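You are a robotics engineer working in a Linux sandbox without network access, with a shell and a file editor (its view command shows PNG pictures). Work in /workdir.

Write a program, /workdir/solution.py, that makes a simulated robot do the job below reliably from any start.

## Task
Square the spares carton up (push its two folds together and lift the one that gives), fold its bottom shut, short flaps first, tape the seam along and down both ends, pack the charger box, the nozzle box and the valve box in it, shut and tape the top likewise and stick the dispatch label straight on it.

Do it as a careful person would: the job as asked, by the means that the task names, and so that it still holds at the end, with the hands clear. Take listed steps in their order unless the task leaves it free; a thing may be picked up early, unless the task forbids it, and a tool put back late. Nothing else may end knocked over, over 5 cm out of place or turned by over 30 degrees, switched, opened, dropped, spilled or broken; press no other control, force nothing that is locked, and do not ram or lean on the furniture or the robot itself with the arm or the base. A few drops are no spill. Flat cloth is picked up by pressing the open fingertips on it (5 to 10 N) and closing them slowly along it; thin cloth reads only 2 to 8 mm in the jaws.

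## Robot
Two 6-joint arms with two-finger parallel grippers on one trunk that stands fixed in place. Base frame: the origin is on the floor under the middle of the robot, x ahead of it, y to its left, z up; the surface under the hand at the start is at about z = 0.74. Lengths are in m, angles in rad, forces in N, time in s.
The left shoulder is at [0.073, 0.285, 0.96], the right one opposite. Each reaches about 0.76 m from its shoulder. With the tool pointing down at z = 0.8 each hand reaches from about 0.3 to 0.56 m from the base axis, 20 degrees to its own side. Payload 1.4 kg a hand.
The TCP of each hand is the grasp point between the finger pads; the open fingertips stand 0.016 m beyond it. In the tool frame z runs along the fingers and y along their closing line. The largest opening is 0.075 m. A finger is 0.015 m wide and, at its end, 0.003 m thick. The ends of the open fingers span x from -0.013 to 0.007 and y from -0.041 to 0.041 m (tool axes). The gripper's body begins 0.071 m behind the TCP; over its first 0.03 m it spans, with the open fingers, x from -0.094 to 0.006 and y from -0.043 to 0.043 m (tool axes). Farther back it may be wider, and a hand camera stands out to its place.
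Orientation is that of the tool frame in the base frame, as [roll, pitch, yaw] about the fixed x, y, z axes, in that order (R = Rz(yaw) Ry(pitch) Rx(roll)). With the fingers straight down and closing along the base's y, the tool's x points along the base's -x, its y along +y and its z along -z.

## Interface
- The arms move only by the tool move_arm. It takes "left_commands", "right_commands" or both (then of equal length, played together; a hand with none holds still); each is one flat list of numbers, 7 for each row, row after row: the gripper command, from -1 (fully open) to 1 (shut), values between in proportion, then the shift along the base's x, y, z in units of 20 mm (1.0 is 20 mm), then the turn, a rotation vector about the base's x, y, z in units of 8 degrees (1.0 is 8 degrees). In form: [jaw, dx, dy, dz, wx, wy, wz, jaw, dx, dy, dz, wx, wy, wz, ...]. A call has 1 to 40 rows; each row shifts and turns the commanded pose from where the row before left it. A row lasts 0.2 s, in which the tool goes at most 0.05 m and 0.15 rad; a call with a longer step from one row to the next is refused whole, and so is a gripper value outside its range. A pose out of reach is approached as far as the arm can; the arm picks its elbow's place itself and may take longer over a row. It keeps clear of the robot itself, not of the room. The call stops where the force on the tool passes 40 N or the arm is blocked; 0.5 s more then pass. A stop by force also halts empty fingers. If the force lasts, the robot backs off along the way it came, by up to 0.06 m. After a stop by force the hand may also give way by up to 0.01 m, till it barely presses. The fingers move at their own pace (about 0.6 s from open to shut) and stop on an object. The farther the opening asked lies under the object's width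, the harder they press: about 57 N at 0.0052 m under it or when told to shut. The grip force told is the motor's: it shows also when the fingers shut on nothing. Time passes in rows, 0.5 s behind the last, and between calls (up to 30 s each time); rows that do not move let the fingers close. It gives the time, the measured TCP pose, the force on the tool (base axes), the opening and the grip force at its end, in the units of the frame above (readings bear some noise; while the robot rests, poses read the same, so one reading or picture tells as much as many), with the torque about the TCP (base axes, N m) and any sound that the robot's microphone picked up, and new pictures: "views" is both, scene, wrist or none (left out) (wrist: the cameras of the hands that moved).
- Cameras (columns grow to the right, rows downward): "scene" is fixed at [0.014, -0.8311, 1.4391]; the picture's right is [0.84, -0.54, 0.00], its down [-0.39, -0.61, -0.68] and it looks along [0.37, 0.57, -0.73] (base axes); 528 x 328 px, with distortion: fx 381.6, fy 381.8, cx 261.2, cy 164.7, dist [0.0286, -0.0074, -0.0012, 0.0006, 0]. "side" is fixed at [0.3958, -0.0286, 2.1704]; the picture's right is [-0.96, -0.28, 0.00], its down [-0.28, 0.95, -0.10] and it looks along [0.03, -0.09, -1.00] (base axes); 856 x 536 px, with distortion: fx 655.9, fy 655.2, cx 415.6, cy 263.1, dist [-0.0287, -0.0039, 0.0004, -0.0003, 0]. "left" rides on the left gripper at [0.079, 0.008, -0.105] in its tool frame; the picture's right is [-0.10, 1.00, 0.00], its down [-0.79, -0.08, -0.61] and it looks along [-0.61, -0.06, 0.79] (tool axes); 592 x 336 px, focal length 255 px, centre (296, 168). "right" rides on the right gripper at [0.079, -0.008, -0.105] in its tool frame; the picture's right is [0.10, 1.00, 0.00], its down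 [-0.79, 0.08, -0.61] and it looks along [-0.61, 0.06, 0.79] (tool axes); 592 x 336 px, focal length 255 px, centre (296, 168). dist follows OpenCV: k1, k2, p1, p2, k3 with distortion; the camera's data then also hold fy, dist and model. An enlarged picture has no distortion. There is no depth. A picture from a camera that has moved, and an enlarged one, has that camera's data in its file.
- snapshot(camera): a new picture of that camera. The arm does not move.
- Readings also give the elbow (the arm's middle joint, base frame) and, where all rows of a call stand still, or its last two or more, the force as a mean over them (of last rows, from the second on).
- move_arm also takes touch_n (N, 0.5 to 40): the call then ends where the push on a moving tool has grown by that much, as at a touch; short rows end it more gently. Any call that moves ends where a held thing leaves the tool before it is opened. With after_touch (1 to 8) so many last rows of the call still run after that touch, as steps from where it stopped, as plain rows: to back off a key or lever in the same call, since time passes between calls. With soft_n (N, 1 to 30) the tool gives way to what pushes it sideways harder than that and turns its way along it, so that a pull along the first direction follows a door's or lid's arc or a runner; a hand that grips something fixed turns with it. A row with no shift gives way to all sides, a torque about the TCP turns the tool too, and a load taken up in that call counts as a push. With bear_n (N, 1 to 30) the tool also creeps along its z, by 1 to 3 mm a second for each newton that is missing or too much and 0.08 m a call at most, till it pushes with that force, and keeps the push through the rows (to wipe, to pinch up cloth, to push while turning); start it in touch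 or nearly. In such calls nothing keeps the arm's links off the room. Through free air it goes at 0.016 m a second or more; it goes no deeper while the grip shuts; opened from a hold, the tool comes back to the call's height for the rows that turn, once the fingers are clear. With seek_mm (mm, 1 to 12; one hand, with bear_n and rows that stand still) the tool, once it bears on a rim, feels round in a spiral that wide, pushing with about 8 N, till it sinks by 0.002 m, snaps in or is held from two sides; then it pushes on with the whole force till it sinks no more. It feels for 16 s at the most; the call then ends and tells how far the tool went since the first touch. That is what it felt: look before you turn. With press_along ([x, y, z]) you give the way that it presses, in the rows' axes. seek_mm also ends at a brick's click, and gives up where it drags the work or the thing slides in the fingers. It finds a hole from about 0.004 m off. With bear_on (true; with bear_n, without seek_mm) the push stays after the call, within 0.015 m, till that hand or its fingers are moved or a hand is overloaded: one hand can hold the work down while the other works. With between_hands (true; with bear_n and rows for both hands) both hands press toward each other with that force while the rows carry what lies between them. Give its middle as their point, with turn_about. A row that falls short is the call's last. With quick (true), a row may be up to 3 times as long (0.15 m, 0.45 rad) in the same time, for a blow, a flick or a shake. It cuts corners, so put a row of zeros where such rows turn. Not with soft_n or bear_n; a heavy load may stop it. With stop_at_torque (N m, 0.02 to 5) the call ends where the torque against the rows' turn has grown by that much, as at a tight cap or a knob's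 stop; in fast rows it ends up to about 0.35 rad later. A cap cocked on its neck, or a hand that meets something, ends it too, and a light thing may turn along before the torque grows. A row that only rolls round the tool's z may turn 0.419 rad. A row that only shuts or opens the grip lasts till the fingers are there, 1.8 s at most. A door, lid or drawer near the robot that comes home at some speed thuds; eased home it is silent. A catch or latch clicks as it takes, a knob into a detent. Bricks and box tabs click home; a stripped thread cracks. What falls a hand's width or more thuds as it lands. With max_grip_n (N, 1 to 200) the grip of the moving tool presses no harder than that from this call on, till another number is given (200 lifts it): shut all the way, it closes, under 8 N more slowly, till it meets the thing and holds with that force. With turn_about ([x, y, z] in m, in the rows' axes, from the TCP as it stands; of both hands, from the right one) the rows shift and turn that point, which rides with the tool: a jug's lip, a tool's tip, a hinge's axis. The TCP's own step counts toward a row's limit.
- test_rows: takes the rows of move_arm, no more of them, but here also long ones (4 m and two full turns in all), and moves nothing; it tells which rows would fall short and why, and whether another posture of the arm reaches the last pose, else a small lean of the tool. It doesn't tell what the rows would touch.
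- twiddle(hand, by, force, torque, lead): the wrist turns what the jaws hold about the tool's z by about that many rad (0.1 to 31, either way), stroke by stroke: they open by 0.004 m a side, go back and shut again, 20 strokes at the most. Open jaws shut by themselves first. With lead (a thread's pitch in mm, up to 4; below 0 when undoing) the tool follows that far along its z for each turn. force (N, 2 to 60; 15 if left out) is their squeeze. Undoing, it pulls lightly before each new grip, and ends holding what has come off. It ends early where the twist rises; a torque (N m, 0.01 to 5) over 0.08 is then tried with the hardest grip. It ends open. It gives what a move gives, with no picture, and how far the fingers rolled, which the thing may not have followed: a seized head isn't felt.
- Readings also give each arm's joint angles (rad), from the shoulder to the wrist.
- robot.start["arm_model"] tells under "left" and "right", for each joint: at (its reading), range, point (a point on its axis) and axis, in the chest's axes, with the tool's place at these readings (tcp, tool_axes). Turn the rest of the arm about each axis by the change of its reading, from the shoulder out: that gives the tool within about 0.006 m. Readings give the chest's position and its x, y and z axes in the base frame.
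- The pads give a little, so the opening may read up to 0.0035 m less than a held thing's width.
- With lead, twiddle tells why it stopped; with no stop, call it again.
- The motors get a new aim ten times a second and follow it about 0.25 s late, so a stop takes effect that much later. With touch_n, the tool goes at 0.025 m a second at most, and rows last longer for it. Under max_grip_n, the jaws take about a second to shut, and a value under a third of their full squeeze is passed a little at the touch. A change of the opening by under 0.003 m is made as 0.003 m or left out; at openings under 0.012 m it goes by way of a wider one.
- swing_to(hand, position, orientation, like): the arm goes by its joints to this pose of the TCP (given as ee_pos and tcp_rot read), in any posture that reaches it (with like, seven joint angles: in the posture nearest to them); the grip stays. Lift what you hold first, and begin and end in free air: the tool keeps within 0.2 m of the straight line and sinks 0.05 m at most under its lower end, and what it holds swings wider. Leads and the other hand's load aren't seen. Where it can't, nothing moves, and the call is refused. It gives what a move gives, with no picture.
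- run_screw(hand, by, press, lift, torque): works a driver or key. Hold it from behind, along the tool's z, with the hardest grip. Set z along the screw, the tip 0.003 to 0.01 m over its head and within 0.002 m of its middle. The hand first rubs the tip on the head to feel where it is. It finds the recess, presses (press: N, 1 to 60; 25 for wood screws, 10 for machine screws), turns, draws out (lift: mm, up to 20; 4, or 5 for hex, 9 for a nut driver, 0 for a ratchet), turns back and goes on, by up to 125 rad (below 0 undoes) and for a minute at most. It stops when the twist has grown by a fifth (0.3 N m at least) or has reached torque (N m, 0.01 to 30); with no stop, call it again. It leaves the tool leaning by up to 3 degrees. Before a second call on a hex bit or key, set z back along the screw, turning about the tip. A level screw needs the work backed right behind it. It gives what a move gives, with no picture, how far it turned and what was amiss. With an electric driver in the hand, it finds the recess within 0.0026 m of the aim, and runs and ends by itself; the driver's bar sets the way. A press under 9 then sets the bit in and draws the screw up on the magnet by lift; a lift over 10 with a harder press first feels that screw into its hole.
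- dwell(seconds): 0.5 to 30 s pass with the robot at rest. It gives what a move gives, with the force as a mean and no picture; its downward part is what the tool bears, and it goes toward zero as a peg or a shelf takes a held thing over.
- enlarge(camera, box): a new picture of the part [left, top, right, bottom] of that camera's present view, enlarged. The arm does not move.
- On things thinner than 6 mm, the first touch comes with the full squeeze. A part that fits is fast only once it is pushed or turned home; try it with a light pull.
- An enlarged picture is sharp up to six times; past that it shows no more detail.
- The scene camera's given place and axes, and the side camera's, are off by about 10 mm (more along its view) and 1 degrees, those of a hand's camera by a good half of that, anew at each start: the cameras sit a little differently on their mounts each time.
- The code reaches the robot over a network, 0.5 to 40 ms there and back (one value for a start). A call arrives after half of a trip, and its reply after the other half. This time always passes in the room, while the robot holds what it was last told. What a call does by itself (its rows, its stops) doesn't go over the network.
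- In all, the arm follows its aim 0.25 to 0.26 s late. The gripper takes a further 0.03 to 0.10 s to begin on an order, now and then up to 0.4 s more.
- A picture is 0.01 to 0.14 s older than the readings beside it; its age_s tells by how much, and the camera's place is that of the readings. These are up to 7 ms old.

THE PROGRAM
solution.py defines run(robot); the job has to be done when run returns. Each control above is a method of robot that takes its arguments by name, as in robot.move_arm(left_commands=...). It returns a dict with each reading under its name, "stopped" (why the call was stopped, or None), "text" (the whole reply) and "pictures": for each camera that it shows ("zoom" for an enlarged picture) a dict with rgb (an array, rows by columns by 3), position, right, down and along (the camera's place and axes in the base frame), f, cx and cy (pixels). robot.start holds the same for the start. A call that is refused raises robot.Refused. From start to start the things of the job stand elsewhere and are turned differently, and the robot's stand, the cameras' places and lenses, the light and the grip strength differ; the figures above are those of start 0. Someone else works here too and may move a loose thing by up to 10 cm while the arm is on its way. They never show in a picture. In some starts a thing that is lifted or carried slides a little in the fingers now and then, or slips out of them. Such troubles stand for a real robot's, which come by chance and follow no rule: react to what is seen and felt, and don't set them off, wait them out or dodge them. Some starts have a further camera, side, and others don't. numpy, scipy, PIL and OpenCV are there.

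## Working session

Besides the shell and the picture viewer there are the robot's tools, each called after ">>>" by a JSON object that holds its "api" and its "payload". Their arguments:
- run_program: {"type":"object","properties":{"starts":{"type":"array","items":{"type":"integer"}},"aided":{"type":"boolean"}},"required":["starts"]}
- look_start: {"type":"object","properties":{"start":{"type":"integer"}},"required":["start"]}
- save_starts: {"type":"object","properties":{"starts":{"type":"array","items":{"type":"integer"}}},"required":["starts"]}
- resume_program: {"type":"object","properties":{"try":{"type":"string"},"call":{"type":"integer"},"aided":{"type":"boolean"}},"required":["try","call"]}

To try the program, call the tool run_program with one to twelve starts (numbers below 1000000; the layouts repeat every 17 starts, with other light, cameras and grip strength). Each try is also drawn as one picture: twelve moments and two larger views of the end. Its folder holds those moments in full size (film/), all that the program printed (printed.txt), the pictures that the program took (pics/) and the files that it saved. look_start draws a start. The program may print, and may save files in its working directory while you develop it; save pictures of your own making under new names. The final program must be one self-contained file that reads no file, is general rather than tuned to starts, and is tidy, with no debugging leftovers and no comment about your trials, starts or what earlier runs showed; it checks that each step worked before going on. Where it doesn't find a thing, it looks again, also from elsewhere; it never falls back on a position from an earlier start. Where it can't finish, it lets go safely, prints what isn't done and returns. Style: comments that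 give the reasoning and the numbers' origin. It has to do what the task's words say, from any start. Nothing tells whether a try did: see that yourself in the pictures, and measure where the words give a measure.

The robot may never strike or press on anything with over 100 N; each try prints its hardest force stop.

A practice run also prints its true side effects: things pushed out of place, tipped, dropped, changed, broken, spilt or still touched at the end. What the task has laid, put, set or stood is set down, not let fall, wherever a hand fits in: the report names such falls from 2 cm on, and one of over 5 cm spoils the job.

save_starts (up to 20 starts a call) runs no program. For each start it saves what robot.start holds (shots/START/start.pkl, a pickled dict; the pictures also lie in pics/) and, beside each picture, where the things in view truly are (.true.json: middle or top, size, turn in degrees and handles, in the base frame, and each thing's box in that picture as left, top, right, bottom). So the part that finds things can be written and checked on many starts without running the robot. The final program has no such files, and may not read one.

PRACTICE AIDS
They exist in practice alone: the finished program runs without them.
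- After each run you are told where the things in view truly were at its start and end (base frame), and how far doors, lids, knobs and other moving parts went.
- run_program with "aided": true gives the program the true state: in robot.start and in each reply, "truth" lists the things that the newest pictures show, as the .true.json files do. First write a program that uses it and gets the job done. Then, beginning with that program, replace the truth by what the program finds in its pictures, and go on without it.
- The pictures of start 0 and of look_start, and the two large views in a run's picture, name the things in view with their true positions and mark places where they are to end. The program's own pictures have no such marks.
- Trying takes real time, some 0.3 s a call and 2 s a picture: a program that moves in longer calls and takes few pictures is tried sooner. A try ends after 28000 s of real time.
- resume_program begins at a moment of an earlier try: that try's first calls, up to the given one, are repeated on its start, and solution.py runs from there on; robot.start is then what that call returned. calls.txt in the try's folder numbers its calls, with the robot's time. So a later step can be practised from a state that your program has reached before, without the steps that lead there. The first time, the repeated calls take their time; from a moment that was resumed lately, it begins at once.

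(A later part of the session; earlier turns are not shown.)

```bash
cd /workdir; cat src/e_look.py
```

```text
# ---------------------------------------------------------------------------------------------
# Keeping track of the bench
# ---------------------------------------------------------------------------------------------

PARKED = vec(-0.3, -1.0, 2.2, 1.3, 1.57, 0)     # drawn back over its own mount, out of the fixed cameras' way
BODY = [Block((-0.04, 0, 1.1), np.eye(3), (0.16, 0.16, 0.9)), Block((0.055, 0, 0.87), np.eye(3), (0.23, 0.91, 0.05))]   # pole and plate
# Till the bench has been seen, the arms stay above anything low on it, and off its far part where tall things stand.
UNSEEN = [Block((0.5, 0, TABLE), np.eye(3), (0.6, 2, 0.2)), Block((0.9, 0, 0.8), np.eye(3), (0.72, 2, 0.6))]
NEAR_SPREAD = dict(x=0.02, y=0.02, yaw=8)
# Away from the carton, on which they were calibrated, the cameras disagree by up to 20 mm.
FAR_OFF = dict(stray=0.007, reaches=(0.025, 0.02, 0.012, 0.006, 0.004, 0.003))
LOOSE = ("gun", *BOXES)


class Bench:
    """The robot, its cameras, and where everything is believed to be."""

    def __init__(self, robot):
        self.rig = Rig(robot)
        self.arms = self.rig.arms
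        pictures = robot.start["pictures"]
        self.errors = {name: self.arms[name].error if name in HANDS else np.zeros(6) for name in pictures}
        self.gains = {name: np.ones(3) for name in pictures}        # these take out each camera's colour cast
        self.first = {name: View(name, picture, self) for name, picture in pictures.items()}
        self.things, self.unseen, self.table_edges = {}, UNSEEN, None
        self.packed, self.taped = [], 0     # the boxes in the carton, and how many seams are taped
        self.first_box = None               # how far right of the carton's middle the first box lies
        self.taken = None                   # what a hand has taken up: its name, the hand, where it lay, and the pick
        self.fallen = set()                 # things whose place is only a guess
        self.maybe = []                     # other values that the carton may have, should the present step go wrong
        self.hidden = {}                    # which flaps did not show at the last look, and so kept their values
        self.whim = 0.0                     # chance costs in the plans, so that a step is not tried again in just the same way
        self.gun_home = self.gun_left = None
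        self.label = None                   # the left hand's grasp on the label while it has it
        self.stuck, self.rubbed = 0, False  # on which side of the seam the label lies, and whether it is rubbed down

    def other(self, hand):
        return self.arms[HANDS[hand == "left"]]

    def blocks(self, *without):
        return BODY + self.unseen + [b for name, values in self.things.items() if name not in without for b in obstacle(name, values)]

    def travel(self, hand, goal, *without, **options):
        self.rig.travel(hand, goal, self.blocks(*without), **options)

    def park(self, *hands):
        for hand in hands:
            if norm(self.arms[hand].aim - PARKED) > 0.1:
                self.travel(hand, PARKED)

    def room(self, points, *without):
        """The least gap from each set of points to the things on the bench."""
        spheres = np.concatenate([points, 0 * points[..., :1]], -1)
        return np.min([block.gap(spheres).min(-1) for block in self.blocks(*without)], axis=0)

    def on_table(self, points):
        """How far inside the table's edges each point lies."""
        return -(points[..., :2] @ self.table_edges[:, :2].T + self.table_edges[:, 2]).max(-1)

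    def eases(self, hand, ways, *without, touched=(), beside=None):
        """How well a hand can take each of these waypoints: 1 with 0.3 rad and 15 mm to spare, below 0 not at all.
        Its fingertips may touch the blocks in touched; the other hand takes the waypoints in beside meanwhile, or else is parked."""
        arm, other = self.arms[hand], self.other(hand)
        q, spare = map(np.array, zip(*map(arm.joints, ways)))
        strain = vec(*[norm(arm.give(posture) @ way.push) if way.push.any() else 0 for posture, way in zip(q, ways)])
        ease = np.minimum(arm.ease(q, spare) / 0.3, 1 - (strain - 0.7 * STRAIN) / STRAIN * 1.5)
        if ease.max() < -0.3:
            return ease - 3
        gap = self.rig.clearance(hand, q, self.blocks(*without), ways[0].jaw, touched)
        between = sphere_gap(arm.bulk(ways), other.bulk(beside)) if beside else sphere_gap(arm.spheres(q, ways[0].jaw), other.spheres(PARKED, OPEN, False))
        gap = np.minimum(gap, between - 0.015)        # both arms stray
        return np.minimum(np.minimum(ease, gap / 0.015), 1) - 3 * (ease < -0.3)

    def comfort(self, *arguments, **options):
        return self.eases(*arguments, **options).min()

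    @staticmethod
    def require(ease, what):
        """The arms are modelled about 10 mm too fat, so a plan is only refused beyond that."""
        if ease < -0.7:
            raise Trouble("there is no room to " + what)

    def plan_turns(self, hand, path, options, cartons, beside=None):
        """Tool axes for each waypoint of path(axes), from the options [(cost, axes)], so that the hand has room beside
        the carton (as it is at each waypoint) and turns little. Gives them, and the least ease on the way."""
        costs, axes = map(np.array, zip(*options))
        paths = [path([R] * len(cartons)) for R in axes]
        turns = np.arccos(np.clip((np.einsum("aij,bij->ab", axes, axes) - 1) / 2, -1, 1))
        total, eases, before = np.zeros(len(axes)), [], []
        for i, carton in enumerate(cartons):
            eases.append(self.eases(hand, [p[i] for p in paths], "carton", touched=carton.blocks(), beside=beside and beside[i] and [beside[i]]))
            through = total + 0.5 * turns + 3 * turns ** 2
            before.append(through.argmin(1))
            total = through.min(1) + costs + (1 - eases[-1]) ** 2
        chosen = [total.argmin()]
        for links in before[:0:-1]:
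            chosen.insert(0, links[chosen[0]])
        return axes[chosen], min(ease[i] for ease, i in zip(eases, chosen))

    def choose(self, score, options, steady=False):
        """Of the options (each with its cost first), the one that scores best after its cost, and its score."""
        best, best_score, best_net = None, -np.inf, -np.inf
        whims = self.rig.random.random(len(options)) * (0 if steady else self.whim)
        for cost, *option in sorted([(cost + whim, *rest) for whim, (cost, *rest) in zip(whims, options)], key=lambda o: o[0]):
            if 1 - cost <= best_net:
                break
            value = score(*option)
            if value - cost > best_net:
                best, best_score, best_net = option, value, value - cost
        return best, best_score

    def snap(self, hand):
        """A picture from a hand's camera. It is older than its readings, so the arm has to be at rest."""
        for _ in range(3):
            before = self.arms[hand].q
            picture = self.rig.call("snapshot", camera=hand)["pictures"][hand]
            if np.abs(self.arms[hand].q - before).max() < 0.002:
                break
            self.rig.call("dwell", seconds=0.5)
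        return View(hand, picture, self)

    def zooms(self, point, radius):
        """Enlarged pictures round a point, from each fixed camera that has it in view."""
        views = []
        for name, view in self.first.items():
            uv = view.project(point)
            if name not in HANDS and ((uv > 0) & (uv < view.size)).all():
                half = min(view.f * radius / norm(point - view.place) / view.size[1], 0.5) * view.size
                uv = np.clip(uv, half, view.size - half)
                reply = self.rig.call("enlarge", camera=name, box=[int(v) for v in (*(uv - half), *(uv + half))])
                views.append(View(name, reply["pictures"]["zoom"], self))
        return views

    def vantages(self, hand, target, distances, heights=(45, 60, 78)):
        """Free postures in which the hand's camera has the target in the upper part of its picture, above the fingers."""
        arm, camera = self.arms[hand], self.first[hand]
        postures = []
        for distance in distances:
            for height in heights:
                for around in range(0, 360, 20):
                    sight = heading(around) * cos(height) - Z * sin(height)
                    for roll in range(-90, 91, 30):
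                        R = frame(sight, heading(around - 90)) @ turn(Z, roll) @ turn(X, -8) @ camera.axes.T
                        q, spare = arm.joints(Way(target - sight * distance - R @ camera.place, R))
                        if arm.ease(q, spare) > 0.1 and abs(q[0]) < 1.5:
                            postures.append(q)
        postures = np.reshape(postures, (-1, 6))
        postures = postures[self.rig.clearance(hand, postures, self.blocks()) > 0.035]
        if not len(postures):
            raise Trouble(f"the {hand} hand finds no place to look from")
        return postures

    def look(self, hand, target, distance=0.3, count=1, heights=(45, 60, 78), side=np.zeros(3)):
        """Pictures of the target from count places: the handiest one (on this side), and then others well apart from it."""
        arm = self.arms[hand]
        postures = self.vantages(hand, target, (distance, distance * 1.25), heights)
        p, R, _ = arm.true(postures)
        sights = unit(target - p - R @ self.first[hand].place)
        views, cost = [], 8 * np.maximum(sights @ side, -0.6)
        for _ in range(count):
            best = np.argmin(cost + norm(postures - arm.aim))
            self.travel(hand, postures[best])
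            views.append(self.snap(hand))
            cost += 8 * np.maximum(0, 0.6 - norm(sights - sights[best]))
        return views

    def find_flat(self, views):
        """The flat carton: a tan rectangle whose upper layer has its slots 35 mm from the middle, toward the left fold."""
        size = (LENGTH + WIDTH, LONG_WALL + 2 * FLAP)
        score, x, y, yaw = rectangles(views, "card in any light", TABLE + 0.008, size, 0.03, wanted=1)[0]
        return flat_carton(x, y, yaw) if score > 0.35 else None

    def slots_first(self, views, values):
        """The flat carton's values, turned by half a turn if its slots lie on the other side."""
        carton, dark = Carton(values), []
        for along in (-0.035, 0.035):
            points = carton.centre + Z * 0.006 + np.outer(np.r_[-0.12:-0.06:8j, 0.06:0.12:8j], carton.w) + carton.u * along
            lines = points[:, None] + np.linspace(-0.012, 0.012, 25)[:, None] * carton.u
            shades = np.vstack([sample(np.float32(v.rgb[..., 0]), v.project(lines[v.sees(points)])) for v in views])
            dark.append(np.mean(1 - shades.min(1) / (np.median(shades, axis=1) + 1)))
        return dict(values, yaw=wrap(values["yaw"] + 180 * (dark[1] > dark[0])))

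    def balance(self, views, carton):
        """Set each camera's gains so that the flat carton shows in the same colour to all."""
        points = Carton(carton).points()
        for camera in {view.camera for view in views}:
            pixels = [(view.rgb, view.project(points[view.sees(points)]).astype(int)) for view in views if view.camera == camera]
            colours = np.vstack([rgb[uv[:, 1], uv[:, 0]] + 1.0 for rgb, uv in pixels])
            if len(colours) > 100:
                self.gains[camera] = np.clip(CARD / np.median(colours / colours[:, 1:2], axis=0), 0.8, 1.25)

    def calibrate(self):
        """Find the errors of both arms and all cameras, with the flat carton as the target."""
        self.park(*HANDS)
        middle = vec(0.45, -0.2, TABLE)
        views = self.zooms(middle, 1.0)
        carton = self.find_flat(views) or self.find_flat(views + self.look("right", middle, 0.4, 3))
        if not carton:
            raise Trouble("the flat carton was not found")
        middle = Carton(carton).centre
        self.park(*HANDS)
        views = self.zooms(middle, 0.3)
        for hand in HANDS[::-1]:
            # Twelve postures as unlike as can be show each joint's error to about 2 mm at the fingers.
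            postures = self.vantages(hand, middle, (0.28, 0.36, 0.44), (38, 50, 65, 80))
            chosen = [postures[np.argmin(norm(postures - self.arms[hand].aim))]]
            while len(chosen) < 12:
                chosen.append(postures[np.argmax(np.min([norm((postures - q) * vec(2, 1.5, 1, 1, 1, 0.7)) for q in chosen], 0))])
            while chosen:
                self.travel(hand, chosen.pop(np.argmin(norm(chosen - self.arms[hand].aim))))
                views.append(self.snap(hand))
            self.park(hand)
        self.balance(views, carton)
        spread = dict(x=0.03, y=0.03, yaw=6, **{v.camera: ERROR_SPREAD if v.camera in HANDS else FIXED_SPREAD for v in views})
        for reaches in ((0.05, 0.04, 0.025, 0.012), (0.05, 0.025, 0.012, 0.006, 0.004, 0.003)):
            carton = fit(views, carton_model, dict(carton, **{name: 0 * e for name, e in self.errors.items()}), spread, reaches)
            support, carton = carton.support, self.slots_first(views, flat_carton(carton["x"], carton["y"], carton["yaw"]))
        return support, carton, views

    def candidates(self, name, views, rest):
        """Rough places at which a thing may be, from maps of its paint."""
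        if name == "leaflet":
            return [search(views[::4], leaflet_model, dict(x=0.8, y=-0.2, yaw=0), 0.22, 35, 0.02)]
        if name == "feeder":
            found = rectangles(views, "white", TABLE + FEEDER[2], LABEL, wanted=4)
            return [dict(x=x, y=y, yaw=a) for _, x, y, yaw in found for a in (yaw, yaw + 180)]
        _, axes = resting(name, dict(x=0, y=0, yaw=0, rest=rest))
        if name == "gun":
            found = rectangles(views, "red", TABLE + 0.038, (0.126, 0.028), wanted=2)
            return [dict(zip("xy", vec(x, y, 0) - turn(Z, a) @ axes @ HANDLE.centre), yaw=a, rest=rest)
                    for _, x, y, yaw in found for a in (yaw, yaw + 180)]
        size = np.abs(axes) @ BOXES[name][0]
        found = rectangles(views, BOXES[name][1], TABLE + size[2], size[:2], allowed=self.clear_of(name), wanted=4)
        return [dict(name=name, x=x, y=y, yaw=a, rest=rest) for _, x, y, yaw in found for a in (yaw, yaw + 90)]

    def clear_of(self, name):
        """The cells of the map that lie over the table and under no other thing."""
        points = np.dstack([PLAN, np.full(PLAN.shape[:2], TABLE + 0.07), np.zeros(PLAN.shape[:2])])
        gaps = [b.gap(points) for other in ("leaflet", "feeder", "gun") if other != name and other in self.things
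                for b in obstacle(other, self.things[other])]
        return (np.min(gaps + [self.on_table(PLAN)], 0) > 0.015)

    def find(self, name, views, screens, rests=(0,)):
        """Find a thing anywhere in these views; None if nothing fits well. In doubt, it rests in the proper way."""
        for view in views:
            view.screens = screens
        fits = [fit(views, MODELS[name], guess, NEAR_SPREAD, **FAR_OFF) for rest in rests for guess in self.candidates(name, views, rest)]
        best = max(fits, key=lambda found: found.merit() * (0.9 if found.get("rest") else 1))
        self.note_find(name, views, fits)
        return best if best.support > 0.35 and best.count > 25 else None

    def refit(self, name, views, *variants, **spread):
        """Bring a thing's values up to date, from the last ones or variants of them. If it was moved, it is sought 13 cm round.
        Gives whether it was found."""
        model, spread = MODELS[name], dict(NEAR_SPREAD, **spread)
        guesses = [dict(self.things[name], **variant) for variant in variants or [{}]]
        for view in views:
            view.screens = self.blocks(name)
        fitting = partial(fit, views, model, spread=spread, **({} if name == "carton" else FAR_OFF))
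        best = max(map(fitting, guesses), key=Fit.merit)
        if best.support < (0.6 if name == "carton" else 0.75) and best.seen > 20:
            best = max([best] + [fitting(search(views, model, guess, 0.13, 40)) for guess in guesses], key=Fit.merit)
        if name == "carton" and not best["lying"]:
            best = fit(views, model, self.read_flaps(views, best), dict(spread, shear=5 * (not best["sealed"])))
        if best.support > (0.3 if best.count > 100 else 0.4) and best.count > 20:
            self.things[name] = best
        return self.things[name] is best

    def read_flaps(self, views, values):
        """The carton's values with its upper flaps' angles measured by their free edges, which show even against other card."""
        angles = np.arange(-70, 126, 1.5)
        for name in FLAPS[::-1]:
            carton = Carton(values)
            _, along, _, length, _ = carton.wall(name)
            hinge, out, normal = carton.flap(name, angles[:, None])
            score, edge = -np.abs(angles - values[name]) / 12, out * (FLAP - 0.001)
            for view in views:
                screens, view.screens = view.screens, view.screens + carton.blocks(name)
                for side in (-1, 1):
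                    ends = [hinge + normal * side * BOARD / 2 + along * s * (length / 2 - 0.002) for s in (-1, 1)]
                    score += view.contrast(ends[0] + edge, ends[1] + edge) + 0.3 * sum(view.contrast(end + 0.3 * edge, end + edge) for end in ends)
                # Where a flap would show against the table or the room, the paint has to be card.
                face = hinge + (out * FLAP * 0.85)[:, None] + np.linspace(-0.45, 0.45, 16)[:, None] * along * length
                score -= (view.sees(face) * (1 - sample(view.paint("card"), view.project(face)))).sum(1)
                view.screens = screens
            self.hidden[name] = score.max() < 5     # an edge in plain view scores 15 to 50
            if not self.hidden[name]:
                values = dict(values, **{name: angles[score.argmax()]})
        return values

    def centre(self, name):
        return np.mean([block.centre for block in obstacle(name, self.things[name])], axis=0)

    def glance(self, target, *hands):
        """A last look before a touch, from where the hands are: has somebody moved the target or a thing near it?
        Small changes of the target are taken over. Gives how far off that place the first hand sees it.
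        When a step is tried again, all has just been looked at from elsewhere, so a poor view here does not stop it."""
        views = [self.snap(hand) for hand in hands] + self.zooms(self.centre(target), 0.3)
        near = [name for name in self.things if name in LOOSE and norm(self.centre(name) - self.centre(target)) < 0.45]
        stray = np.zeros(3)
        for name in dict.fromkeys([target] + near):
            before = self.things[name]
            if not self.refit(name, views):
                if name == target and not self.whim:
                    raise Trouble(f"the {name} is not where it was")
                continue
            after = self.things[name]
            shift = np.hypot(after["x"] - before["x"], after["y"] - before["y"])
            if shift > 0.015 or abs(after["yaw"] - before["yaw"]) > 12 if name == target else shift > 0.03 and after.count > 50:
                raise Trouble(f"the {name} was moved")
            if name == target:
                stray = after.strays[hands[0]]
            else:
                self.things[name] = before
        return stray

    def see_held(self, hand, grasp, parts):
        """Measure how a thing sits in the jaws: it can slide along them and turn about their closing line. Gives the grasp as it is."""
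        def model(values):
            origin, axes = held(values)
            return parts(p + R @ origin, R @ axes)

        arm = self.arms[hand]
        views = [self.snap(hand)] + self.zooms(arm.here().p, 0.2)
        if not arm.holds():
            raise Trouble(f"the {hand} hand has lost its hold")
        p, R, _ = arm.true()
        for view in views:
            view.screens = self.blocks()
        spread = dict(slid=vec(0.015, 0.001, 0.008), turned=vec(0.02, 0.15, 0.02))
        best = max((fit(views, model, dict(grasp, slid=grasp["slid"] + X * d), spread) for d in (0, 0.02, 0.04, -0.02)), key=Fit.merit)
        self.note_gun(best, views, hand)
        return best if best.support > 0.35 else grasp

    def refresh(self, *names):
        """Look for these things anew, each with the hand on its side."""
        for hand in HANDS:
            own = [name for name in names if (self.centre(name)[1] < -0.2) == (hand == "right") and name not in self.fallen]
            for count in (2, 3):
                if own:
                    middle = np.mean([self.centre(name) for name in own], axis=0)
                    views = self.look(hand, middle, 0.32, count) + self.zooms(middle, 0.3)
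                    own = [name for name in own if not self.refit(name, views)]
            self.fallen.update(own)
        for name in self.fallen.intersection(names):
            self.seek(name)

    def seek(self, name):
        """Look for a thing that may lie any way up: first near where it is believed to be, then all over the table."""
        views = []
        for spots in ([self.centre(name)[:2]], [(0.3, -0.5), (0.55, -0.5), (0.6, -0.2), (0.3, 0.1), (0.55, 0.1)]):
            for x, y in spots:
                hand = "left" if y > -0.15 else "right"
                with suppress(Trouble):
                    self.park(self.other(hand).name)
                    views += self.look(hand, vec(x, y, TABLE), 0.34, 4 if len(spots) == 1 else 2) + self.zooms(vec(x, y, TABLE), 0.35)
            found = views and self.find(name, views, self.blocks(name), range(len(RESTS[name])))
            if found:
                self.things[name] = found
                self.fallen.remove(name)
                return
        raise Trouble(f"the {name} was not found")

    def find_table(self, views):
        """The table's edges: the hull of the large patches of its paint. The floor shows greenish here and there, in small ones."""
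        for view in views:
            view.screens = BODY
        _, patch = cv2.connectedComponents(cv2.morphologyEx(np.uint8(plan_view(views, "table", TABLE)[0] > 0.7), cv2.MORPH_OPEN, np.ones((7, 7))))
        area = np.bincount(patch.ravel()) * CELL ** 2
        self.table_edges = ConvexHull(PLAN[(patch > 0) & (area[patch] > 0.04)]).equations

    def survey(self):
        """Calibrate, then find the table's edge and everything on the table."""
        for enough in (0.7, 0.6, 0.5):      # a poor fit means that the carton was moved meanwhile, or that the light is bad
            support, carton, views = self.calibrate()
            self.note("calibrated", support, truth=False)
            if support > enough:
                break
        else:
            raise Trouble("the cameras could not be calibrated")
        self.things["carton"] = carton
        for view in views:
            view.maps.pop("robot", None)
        middle = Carton(carton).centre
        views = views[::2] + self.zooms(middle, 1.0)
        self.find_table(views)
        for hand, names, spots in (("right", ("leaflet", "gun"), [(0.45, -0.6), (0.65, -0.3)]),
                                   ("left", ("feeder", *BOXES), [(0.35, 0.12), (0.55, 0.15)])):
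            for count in (1, 3):
                missing = [name for name in names if name not in self.things]
                if missing:
                    views += [v for spot in spots for v in self.look(hand, vec(*spot, TABLE), 0.36, count)]
                for name in missing:
                    found = self.find(name, views, BODY)
                    if found:
                        self.things[name] = found
            self.park(hand)
        self.find_table(views)
        missing = [name for name in MODELS if name not in self.things]
        if missing:
            raise Trouble("not found: " + ", ".join(missing))
        self.unseen = []
```

```bash
cd /workdir; cat src/i_pack.py src/d_things.py
```

```text
# ---------------------------------------------------------------------------------------------
# Turning the carton over, and packing it
# ---------------------------------------------------------------------------------------------

PIVOT = vec(0, -0.06, -0.02)    # where the upturned carton is taken between two fingertips: level with its centre of mass
FLOOR = TABLE + 2 * BOARD
BOX_GRIP = 16                   # N: enough for 0.3 kg; such light boxes give way from about 25 N
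# The boxes' places across the carton: two side by side, and the third on top of the first.
# All go into the right part, to leave room for creasing the left flap.
SLOTS = (-0.036, 0.038, -0.026)


def box_grasp(name, slant, facing, off_centre=0.0):
    """Across the box's width, the fingers slanted along its length; off_centre is a share of that length.
    They reach down to 8 mm above its bottom, so that it can slide a little without falling out."""
    length, _, height = BOXES[name][0]
    return new_grasp(vec(off_centre * length, 0, 0.008 + TIP - height / 2), turn(Y, -slant) @ frame(-Z, -facing * X))


def picking(values, grasp, twist, aside):
    """Waypoints down to a box on the table, from either end (twist). If the hand leans aside, the box tilts to fit the jaws."""
    block = box_block(values)
    axes = block.axes @ turn(Z, twist)
    way = Way(holding(grasp, block.centre, axes).p, axes @ turn(X, aside) @ grasp["tool"], min(2 * block.half[1] + 0.024, OPEN))
    return [way.back(0.05).shifted(Z * 0.02), way.back(0.025), way]


class Packer(Taper):
    """Turns the carton onto its taped bottom and fills it."""

    @staticmethod
    def swinging(carton, goal, hand, R):
        """One hand's waypoints for laying the carton down at goal: to the end wall, the squeeze, the swing, and away."""
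        side = 1 if hand == "right" else -1
        first, last = carton.centre + carton.axes @ PIVOT, goal.centre - goal.axes @ PIVOT
        clear = TABLE + norm(PIVOT + vec(0, -WIDTH / 2 - BOARD, carton.foot))       # at this height its foot leaves the table

        def way(pivot, held, gap, force=0.0, lift=0.0):
            outward = held.u * side
            return tip_at(pivot + outward * (LENGTH / 2 + BOARD + 0.003 + gap), turn(Z, held.yaw - carton.yaw) @ R, 0, Z * lift - outward * force)

        return [way(first + Z * 0.03, carton, 0.04), way(first, carton, 0.015), way(first, carton, 0, 1), way(first, carton, 0, 6),
                way(vec(*(first + 0.03 * carton.w)[:2], clear), carton, 0, 6, 0.7), way(vec(*last[:2], clear + 0.004), goal, 0, 6, 0.7),
                way(last, goal, 0, 6), way(last, goal, 0), way(last + Z * 0.02, goal, 0.04)]

    def lay_down(self):
        """Lift the carton between two fingertips near its front, so that it swings onto its back wall, open toward the robot."""
        def ease(hand, R):
            ways = self.swinging(carton, goal, hand, R)
            sweep = Block(carton.centre + carton.axes @ PIVOT, carton.axes, (LENGTH + 2 * BOARD, 0.36, 0.16))
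            return min(self.comfort(hand, ways[:4], "carton", touched=[sweep]), self.comfort(hand, ways[4:], "carton"))

        def room(goal):
            return min(1, self.room(np.vstack([goal.points(), goal.points() + goal.w * 0.03 + Z * 0.04]), "carton") / 0.02)

        carton, (x, y) = self.carton, self.spot()
        goals = [(abs(dx - 0.05) * 4 + abs(dy) * 4 + abs(yaw + 74) / 100, carton.but(x=x + dx, y=y + dy, yaw=yaw, lying=True, sealed=True, **dict.fromkeys(FLAPS, 0.0)))
                 for dx in (0.01, 0.03, 0.05, 0.07) for dy in (-0.03, 0, 0.03) for yaw in (-82, -74, -66)]
        (goal,), _ = self.choose(lambda goal: min(room(goal), self.plan_rearing(goal)[0] + 0.3), goals)
        turns = {}
        for hand, toward in zip(HANDS, (0, 160)):
            (turns[hand],), hand_ease = self.choose(lambda R: ease(hand, R), hand_options(carton.yaw + toward, 46, 0, (20, 8, 45)))
            self.note("swing", hand, wrap(bearing(turns[hand][:, 2]) - carton.yaw), np.degrees(np.arccos(-turns[hand][2, 2])), hand_ease, goal.centre, goal.yaw, _, truth=False)
            self.require(hand_ease, "turn the carton over")
        for hand in HANDS:
            self.travel(hand, self.swinging(carton, goal, hand, turns[hand])[0])
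        self.glance("carton", *HANDS)
        ways = {hand: self.swinging(self.carton, goal, hand, turns[hand]) for hand in HANDS}
        self.maybe = [self.carton.values, goal.values]
        for first, last, wait in ((1, 2, 0), (2, 4, 0.4), (4, 6, 1.5), (6, 7, 0.4)):
            self.rig.move(speed=0.05, wait=wait, **{hand: way[first:last] for hand, way in ways.items()})
            self.note(" .", norm(self.arms["left"].tip() - self.arms["right"].tip()))
            if first == 1:
                self.rig.trim(*HANDS)
            elif abs(norm(self.arms["left"].tip() - self.arms["right"].tip()) - LENGTH - 0.012) > 0.02:
                raise Trouble("the carton is not between the fingertips")
        self.things["carton"] = goal.values
        self.rig.move(speed=0.05, **{hand: way[7:] for hand, way in ways.items()})
        self.see_carton()

    def entering(self, name, grasp, along, slant, facing, tilt, twist):
        """Waypoints from above the flaps down to the box's place. The hand is wider than a box, so it tilts toward the middle;
        the box then lands on an edge."""
        carton, across, (origin, axes) = self.carton, SLOTS[len(self.packed)], held(grasp)
        support = FLOOR + (BOXES[self.packed[0]][0][2] if len(self.packed) == 2 else 0)
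        upright = turn(carton.w, -slant) @ frame(-Z, -facing * carton.u)
        R = turn(Z, twist) @ turn(carton.u, tilt * np.sign(across)) @ upright
        length, _, height = np.abs(carton.axes.T @ R @ axes) @ BOXES[name][0] / 2
        middle = vec(*carton.centre[:2], support + height) + carton.u * min(along, LENGTH / 2 - 0.011 - length)
        way = Way(middle + carton.w * across - R @ origin, R, BOXES[name][0][1] + 0.009)
        above = Way(vec(*middle[:2] - 0.015 * carton.u[:2], carton.top[2] + FLAP + height + 0.03) - upright @ origin, upright, way.jaw)
        return [above] + [way.shifted(Z * h) for h in (0.13, 0.07, 0.02, 0)]

    def entries(self, name):
        """The ways of taking this box into the carton: (ease, hand, and the arguments of entering)."""
        found, walls = [], self.carton.blocks()
        places = [((0.06 - along) * 3, along) for along in (0.015, 0.03, 0.045, 0.06)]
        if len(self.packed) == 2:       # it has to stay on the first box, even if it lands 25 mm off its aim
            places = [(abs(off) * 10, self.first_box + off) for off in (-0.012, 0, 0.012)]
        for hand, slants, facings in (("right", range(8, 41, 8), (1, -1)), ("left", (32, 40, 48, 56), (1,))):
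            for slant in slants:
                for facing in facings:
                    grasp = box_grasp(name, slant, facing)
                    options = [(cost + tilt / 60 + abs(twist) / 60, along, slant, facing, tilt, twist)
                               for cost, along in places for tilt in (4, 10, 16) for twist in (-8, 0, 8)]
                    entry, ease = self.choose(lambda *o: self.comfort(hand, self.entering(name, grasp, *o), "carton", name, touched=walls), options)
                    found.append((ease, hand, entry))
        best = max(ease for ease, _, _ in found)
        return [entry for entry in found if entry[0] >= min(0.4, best)]

    def plan_box(self, values, entries):
        """The hand, the pick (grasp, twist, aside) and the entry that suit a box at this place best, and how well they do."""
        name, options = values["name"], {}
        for entry_ease, hand, entry in entries:
            for off, twist, aside in product((0, -8, 8, -16), (0, 180), (0, -12, 12)):
                key, cost = (hand, entry[1] + off, entry[2], twist, aside), (1 - entry_ease) / 3 + abs(off) / 40 + abs(aside) / 40
                if cost < options.get(key, (9,))[0]:
                    options[key] = cost, hand, (box_grasp(name, *key[1:3]), twist, aside), entry
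        return self.choose(lambda hand, pick, _: self.comfort(hand, picking(values, *pick), name), list(options.values()))

    def plan_relay(self, name, entries):
        """The left hand's pick, a free place from which the box can be packed, and the twist to set it down with."""
        def putting(goal):
            return self.choose(lambda pick, twist: self.comfort("left", picking(goal, pick[0], twist, 0), name),
                               [(1 - merit, pick, twist) for merit, pick in picks for twist in (0, 180)])

        def score(goal):
            rim = box_block(goal).spheres(0.015)[:, :3]
            room = min(self.room(rim, name), self.on_table(rim).min()) / 0.028
            if room < 1 or putting(goal)[1] < 0.3:
                return min(room, 1) - 9
            return min(self.plan_box(goal, entries)[1] / 0.7, 1)

        picks = []
        for skews, shares in (((0,), (0,)), ((-10, 0, 10), (-0.23, 0, 0.23))):      # askew or off centre only where there is little room
            for slant, end, aside, skew, share in product(range(-48, 61, 12), (0, 180), (-12, 0, 12), skews, shares):
                pick = box_grasp(name, slant, 1, share), end + skew, aside
                picks.append((self.comfort("left", picking(self.things[name], *pick), name) - abs(aside) / 60 - abs(skew) / 100 - abs(share) / 2, pick))
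            picks = sorted(picks, key=lambda pair: -pair[0])[:8]
            if picks[0][0] > 0.4:
                break
        goals = [(np.hypot(x - 0.38, y - 0.02) + abs(yaw + 20) / 500, dict(name=name, x=x, y=y, yaw=yaw))
                 for x, y, yaw in product(np.arange(0.22, 0.6, 0.035), np.arange(-0.1, 0.25, 0.035), range(-100, 80, 30))]
        (goal,), ease = self.choose(score, goals)
        (pick, twist), _ = putting(goal)
        return pick, goal, twist, min(ease, self.comfort("left", picking(self.things[name], *pick), name))

    def take_box(self, hand, name, pick):
        arm, (_, width, _), grasp = self.arms[hand], BOXES[name][0], pick[0]
        self.park(self.other(hand).name)
        self.travel(hand, picking(self.things[name], *pick)[0])
        stray = self.glance(name, hand)
        _, near, way = (way.shifted(stray) for way in picking(self.things[name], *pick))
        self.rig.move(speed=0.06, **{hand: near})
        self.rig.trim(hand)
        self.rig.move(speed=0.05, **{hand: way})
        self.note("take", arm.miss())
        if all(abs(self.rig.grip(hand, 0, BOX_GRIP) - width) > 0.008 for _ in range(2)):      # a box that lies askew needs time to turn
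            raise Trouble(f"the {name} was missed")
        arm.cargo, arm.weight, arm.weight_at = Block(*held(grasp), BOXES[name][0]).spheres(0.018), 1.5, held(grasp)[0]
        self.taken = name, hand, self.things.pop(name), pick
        self.rig.move(speed=0.02, wait=0.6, **{hand: arm.here().shifted(Z * 0.01)})      # it settles in the jaws as it comes free
        self.rig.move(speed=0.06, **{hand: arm.here().shifted(Z * 0.05)})

    def see_box(self, hand):
        name, _, _, (grasp, _, _) = self.taken
        return self.see_held(hand, grasp, lambda centre, axes: box_parts(name, centre, axes))

    def set_down(self, hand, ways):
        """Lower a box along these waypoints, let go of it once it bears, and leave by the same way."""
        arm, shut = self.arms[hand], [Way(way.p, way.R) for way in ways]
        try:
            self.rig.move(speed=0.07, **{hand: shut[:-1]})
            self.rig.trim(hand)
            # A push of 2.5 N carries the soft arm some 15 mm on, should the box hang higher than it seemed to.
            self.rig.move(speed=0.04, rate=5, wait=0.4, **{hand: Way(shut[-1].p, shut[-1].R, None, -Z * (arm.weight + 2.5))})
            self.note("down", arm.miss())
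            if arm.miss()[2] > 0.018:
                raise Trouble("something is in the box's way")
            arm.let_go()
            self.rig.move(**{hand: Way(*arm.true()[:2])})
            self.rig.grip(hand, ways[-1].jaw)
            self.note("open", arm.tip() - shut[-1].p - shut[-1].R[:, 2] * TIP)
        finally:
            self.rig.move(speed=0.08, **{hand: [way for way in shut[-2:0:-1] if way.p[2] > arm.here().p[2]] + shut[:1]})
        self.taken = None

    def put_box(self, hand, values, twist, aside=0):
        """Set the held box down on the table."""
        way = picking(values, self.taken[3][0], twist, aside)[-1]
        self.travel(hand, way.shifted(Z * 0.06, 0))
        way = picking(values, self.see_box(hand), twist, aside)[-1]
        self.set_down(hand, [way.shifted(Z * h) for h in (0.06, 0.015, 0)])
        self.things[values["name"]] = values

    def pack_box(self, name):
        """Put a box into the carton; if no grasp serves at both ends, the left hand first moves it to a better place."""
        self.straighten()
        self.refresh(name)
        entries = self.entries(name)
        (hand, pick, entry), ease = self.plan_box(self.things[name], entries)
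        self.note("box", name, hand, np.array(entry), pick[1:], ease, truth=False)
        if ease < 0.3:
            pick, goal, twist, ease = self.plan_relay(name, entries)
            self.note("relay", goal["x"], goal["y"], goal["yaw"], pick[1:], ease, truth=False)
            self.require(ease, "move the " + name)
            self.take_box("left", name, pick)
            self.put_box("left", goal, twist)
            self.refresh(name)
            (hand, pick, entry), ease = self.plan_box(self.things[name], entries)
            self.note("box", hand, np.array(entry), pick[1:], ease, truth=False)
        self.require(ease, "pack the " + name)
        self.take_box(hand, name, pick)
        self.travel(hand, self.entering(name, pick[0], *entry)[0], jaw=0)
        self.glance("carton", hand)
        if not self.packed:
            self.first_box = min(entry[0], 0.05)
        self.set_down(hand, self.entering(name, self.see_box(hand), *entry))
        self.things[name] = dict(name=name, **{key: self.carton.values[key] for key in NEAR_SPREAD})
        if not self.check_in(name, hand):
            raise Trouble(f"the {name} does not show in the carton")

    def check_in(self, name, hand="right"):
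        """Look down into the carton; a box counts as packed if a quarter of its top's area shows there in its paint."""
        carton, (size, paint) = self.carton, BOXES[name]
        grid = np.stack(np.meshgrid(np.arange(-0.112, 0.113, CELL), np.arange(-0.076, 0.077, CELL), [0]), -1).reshape(-1, 3)
        points = vec(*carton.centre[:2], FLOOR + 0.04) + grid @ carton.axes.T
        for count in (1, 3):
            for view in self.look(hand, points.mean(0) + 0.03 * carton.u, 0.32, count, (70, 85)):
                view.screens = carton.blocks()
                area = sample(view.paint(paint), view.project(points[view.sees(points)])).sum() * CELL ** 2
                self.note("inside", name, area / size[0] / size[1], truth=False)
                if area > 0.25 * size[0] * size[1]:
                    del self.things[name]
                    self.fallen.discard(name)
                    self.packed.append(name)
                    return True
        return False

# ---------------------------------------------------------------------------------------------
# The things of the job, with their sizes as measured
# ---------------------------------------------------------------------------------------------

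LENGTH, WIDTH, BOARD, FLAP = 0.24, 0.17, 0.0035, 0.086      # inside length and width of the carton
SHORT_WALL, LONG_WALL = 0.093, 0.101                        # the long flaps hinge one board higher
SHORTS, LONGS = ("left end", "right end"), ("near", "far")
FLAPS = SHORTS + LONGS


class Carton:
    """The carton from its values: x, y, yaw, shear (the angle at its left fold) and the upper flaps' angles.

    u runs along its length to the robot's right, w across it away from the robot. It is either "lying" on a long
    wall, with the end that will be the upper one toward the robot, or stands on its other end, which may be "sealed".
    Own axes: u, across, and along the tube toward the upper flaps. Flaps stand at 0 and are shut at 90."""

    def __init__(self, values):
        self.values = values
        self.yaw, self.shear, self.lying, self.sealed = (values[key] for key in ("yaw", "shear", "lying", "sealed"))
        self.foot = LONG_WALL / 2 + (BOARD / 2 if self.sealed else FLAP)        # from the middle to the end that it stands on
        self.u = heading(self.yaw)
        self.w = np.cross(Z, self.u)
        if self.lying:
            self.axes, height = np.column_stack([self.u, Z, -self.w]), BOARD + WIDTH / 2 * sin(self.shear)
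        else:
            self.axes, height = np.column_stack([self.u, self.w, Z]), self.foot
        self.centre = vec(values["x"], values["y"], TABLE + height)
        self.top = self.centre + Z * (LONG_WALL + BOARD) / 2        # the middle of the shut top

    def wall(self, name):
        """A wall's middle, its direction along, its inward normal, its length and its height."""
        u, v, n = self.axes.T
        slant = u * cos(self.shear) + v * sin(self.shear)
        sign = -1 if name in FLAPS[::2] else 1
        if name in SHORTS:
            inward = -sign * np.cross(slant, n)
            return self.centre + sign * u * LENGTH / 2 - inward * BOARD / 2, slant, inward, WIDTH, SHORT_WALL
        return self.centre + sign * (slant * WIDTH / 2 + v * BOARD / 2), u, -sign * v, LENGTH, LONG_WALL

    def flap(self, name, angle=None, end=1):
        """A flap's hinge, its direction from the hinge to its edge, and the normal along which it is folded."""
        middle, _, inward, _, height = self.wall(name)
        n, a = self.axes[:, 2] * end, self.values[name] if angle is None else angle
        return middle + n * height / 2, n * cos(a) + inward * sin(a), inward * cos(a) - n * sin(a)

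    def blocks(self, *without):
        """Its walls and flaps, but for these upper flaps."""
        blocks = []
        for name in FLAPS:
            middle, along, inward, length, height = self.wall(name)
            blocks.append(Block(middle, np.column_stack([along, self.axes[:, 2], inward]), (length, height, BOARD)))
            for end, angle in ((1, None), (-1, 90 * self.sealed))[name in without:]:
                hinge, out, normal = self.flap(name, angle, end)
                blocks.append(Block(hinge + out * FLAP / 2, np.column_stack([along, out, normal]), (length - 0.004, FLAP, BOARD)))
        return blocks

    def points(self):
        """Points 3 cm apart all over its boards."""
        return np.vstack([block.spheres(0.02)[:, :3] for block in self.blocks()] + [block.corners() for block in self.blocks()])

    def but(self, **changes):
        return Carton(dict(self.values, **changes))

    def sheared(self, shear):
        """The carton at another shear, its near wall staying where it is."""
        x, y, _ = self.centre + self.wall("near")[0] - self.but(shear=shear).wall("near")[0]
        return self.but(x=x, y=y, shear=shear)


def carton_model(values):
    return [(block.corners(), "card") for block in Carton(values).blocks()]


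def flat_carton(x, y, yaw):
    return dict(dict.fromkeys(FLAPS, 0.0), x=x, y=y, yaw=yaw, shear=2.2, lying=True, sealed=False)


def apart(first, last):
    return vec(last["x"] - first["x"], last["y"] - first["y"], wrap(last["yaw"] - first["yaw"]))


def moved(values, by):
    return dict(x=values["x"] + by[0], y=values["y"] + by[1], yaw=values["yaw"] + by[2])


def placed(values, offset, size):
    """A block that stands on the table, offset (along, across) from the place in values."""
    axes = turn(Z, values["yaw"])
    return Block(vec(values["x"], values["y"], TABLE + size[2] / 2) + axes @ vec(*offset, 0), axes, size)


def top_face(block):
    return block.corners()[np.argsort(block.corners()[:, 2])[4:]]


BOXES = {"charger box": ((0.105, 0.055, 0.040), "blue"), "nozzle box": ((0.085, 0.045, 0.032), "orange"),
         "valve box": ((0.070, 0.050, 0.036), "white")}
LABEL, FEEDER, FEEDER_BACK = (0.114, 0.076), (0.118, 0.120, 0.075), 0.026   # the label's yaw points from its barcode to the feeder's back
LEAFLET = vec(0.193, 0.42, 0.265)                                           # a tent, its yaw from its front to its back


def box_parts(name, centre, axes):
    size, paint = BOXES[name]
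    block = Block(centre, axes, size)
    # A white box's sides look dark in the shade, so only its top counts as white.
    return [(top_face(block) if paint == "white" else block.corners(), paint)]


def box_block(values):
    return Block(*resting(values["name"], values), BOXES[values["name"]][0])


def box_model(values):
    block = box_block(values)
    return [(block.corners(), "thing")] + box_parts(values["name"], block.centre, block.axes)


def feeder_model(values):
    return [(placed(values, (FEEDER_BACK, 0), FEEDER).corners(), "thing"), (top_face(placed(values, (0, 0), (*LABEL, FEEDER[2]))), "white"),
            (top_face(placed(values, (0, 0), (*LABEL, FEEDER[2]))), "thing")]


def leaflet_front(values):
    depth, width, height = LEAFLET
    axes = turn(Z, values["yaw"]) @ turn(Y, np.degrees(np.arctan2(depth / 2, height)))
    return Block(placed(values, (-depth / 4, 0), LEAFLET).centre, axes, (0.002, width, np.hypot(depth / 2, height)))


def leaflet_model(values):
    return [(leaflet_front(values).corners(), "white")]


# The tape gun's own axes: forward along the handle, toward the side that leads when taping, and along the roll.
# It lies on the table with the third pointing down.
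HANDLE = Block((-0.095, 0.0175, 0), np.eye(3), (0.126, 0.022, 0.027))
ROLL, ROLL_RADIUS, HUB_RADIUS, GUN_HALF = vec(0.031, -0.007, 0), 0.054, 0.036, 0.029
ROLLER, ROLLER_RADIUS = vec(0.136, 0.053, 0), 0.012
CIRCLE = np.array([heading(a) for a in range(0, 360, 15)])
GUN_SPHERES = np.vstack([beads((-0.148, 0.0175, 0), (-0.04, 0.0175, 0), 0.017, 0.017, 7),
                         [[*(ROLL + 0.03 * c + Z * z), 0.025] for c in CIRCLE[::3] for z in (-0.006, 0.006)],
                         beads(ROLLER - Z * 0.018, ROLLER + Z * 0.018, 0.012, 0.012, 3),
                         beads((0.11, 0.035, -0.015), (0.11, 0.035, 0.015), 0.015, 0.015, 2), [[-0.04, -0.022, 0.018, 0.016]]])


def gun_parts(origin, axes):
    """The handle, the roll, and the hub that shows on one face of the roll."""
    parts = [(HANDLE.corners(), "red"), (np.vstack([ROLL + ROLL_RADIUS * CIRCLE + Z * z for z in (-0.025, 0.025)]), "roll"),
             (ROLL + HUB_RADIUS * CIRCLE - Z * 0.025, "red")]
    return [(origin + corners @ axes.T, paint) for corners, paint in parts]


# The ways in which a loose thing can rest: which of its own directions points down, and how high its origin then lies.
# The first is the proper one. After a fall, the gun may stand on its roll, on its roller, or lie on its other side.
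RESTS = {"gun": [(Z, GUN_HALF), (-heading(69.3), 0.05), (heading(97.1), 0.048), (-Z, GUN_HALF)],
         **{name: [(-axis, size @ axis / 2) for axis in (Z, Y, X)] for name, (size, _) in BOXES.items()}}


def resting(name, values):
    """A loose thing's origin and axes."""
    down, height = RESTS[name][values.get("rest", 0)]
    return vec(values["x"], values["y"], TABLE + height), frame(-Z, heading(values["yaw"])) @ frame(down, Z if down[0] == -1 else X).T


def lying_gun(values):
    return resting("gun", values)


def gun_model(values):
    return gun_parts(*lying_gun(values))


MODELS = dict(dict.fromkeys(BOXES, box_model), feeder=feeder_model, leaflet=leaflet_model, gun=gun_model, carton=carton_model)


def obstacle(name, values):
    """The blocks that the arms have to keep clear of."""
    if name == "carton":
        return Carton(values).blocks()
    if name == "leaflet":
        return [leaflet_front(values), placed(values, (LEAFLET[0] / 4, 0), LEAFLET * vec(0.5, 1, 1))]
    if name == "feeder":
        return [placed(values, (FEEDER_BACK, 0), FEEDER), Block(vec(values["x"], values["y"], TABLE + FEEDER[2]), turn(Z, values["yaw"]), (*LABEL, 0.002))]
    if name == "gun":
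        origin, axes = lying_gun(values)
        return [Block(origin + axes @ centre, axes, size) for centre, size in
                ((HANDLE.centre, (0.126, 0.024, 0.032)), ((0.02, -0.007, 0), (0.135, 0.11, 0.058)), ((0.115, 0.04, 0), (0.07, 0.05, 0.058)))]
    return [box_block(values)]
```

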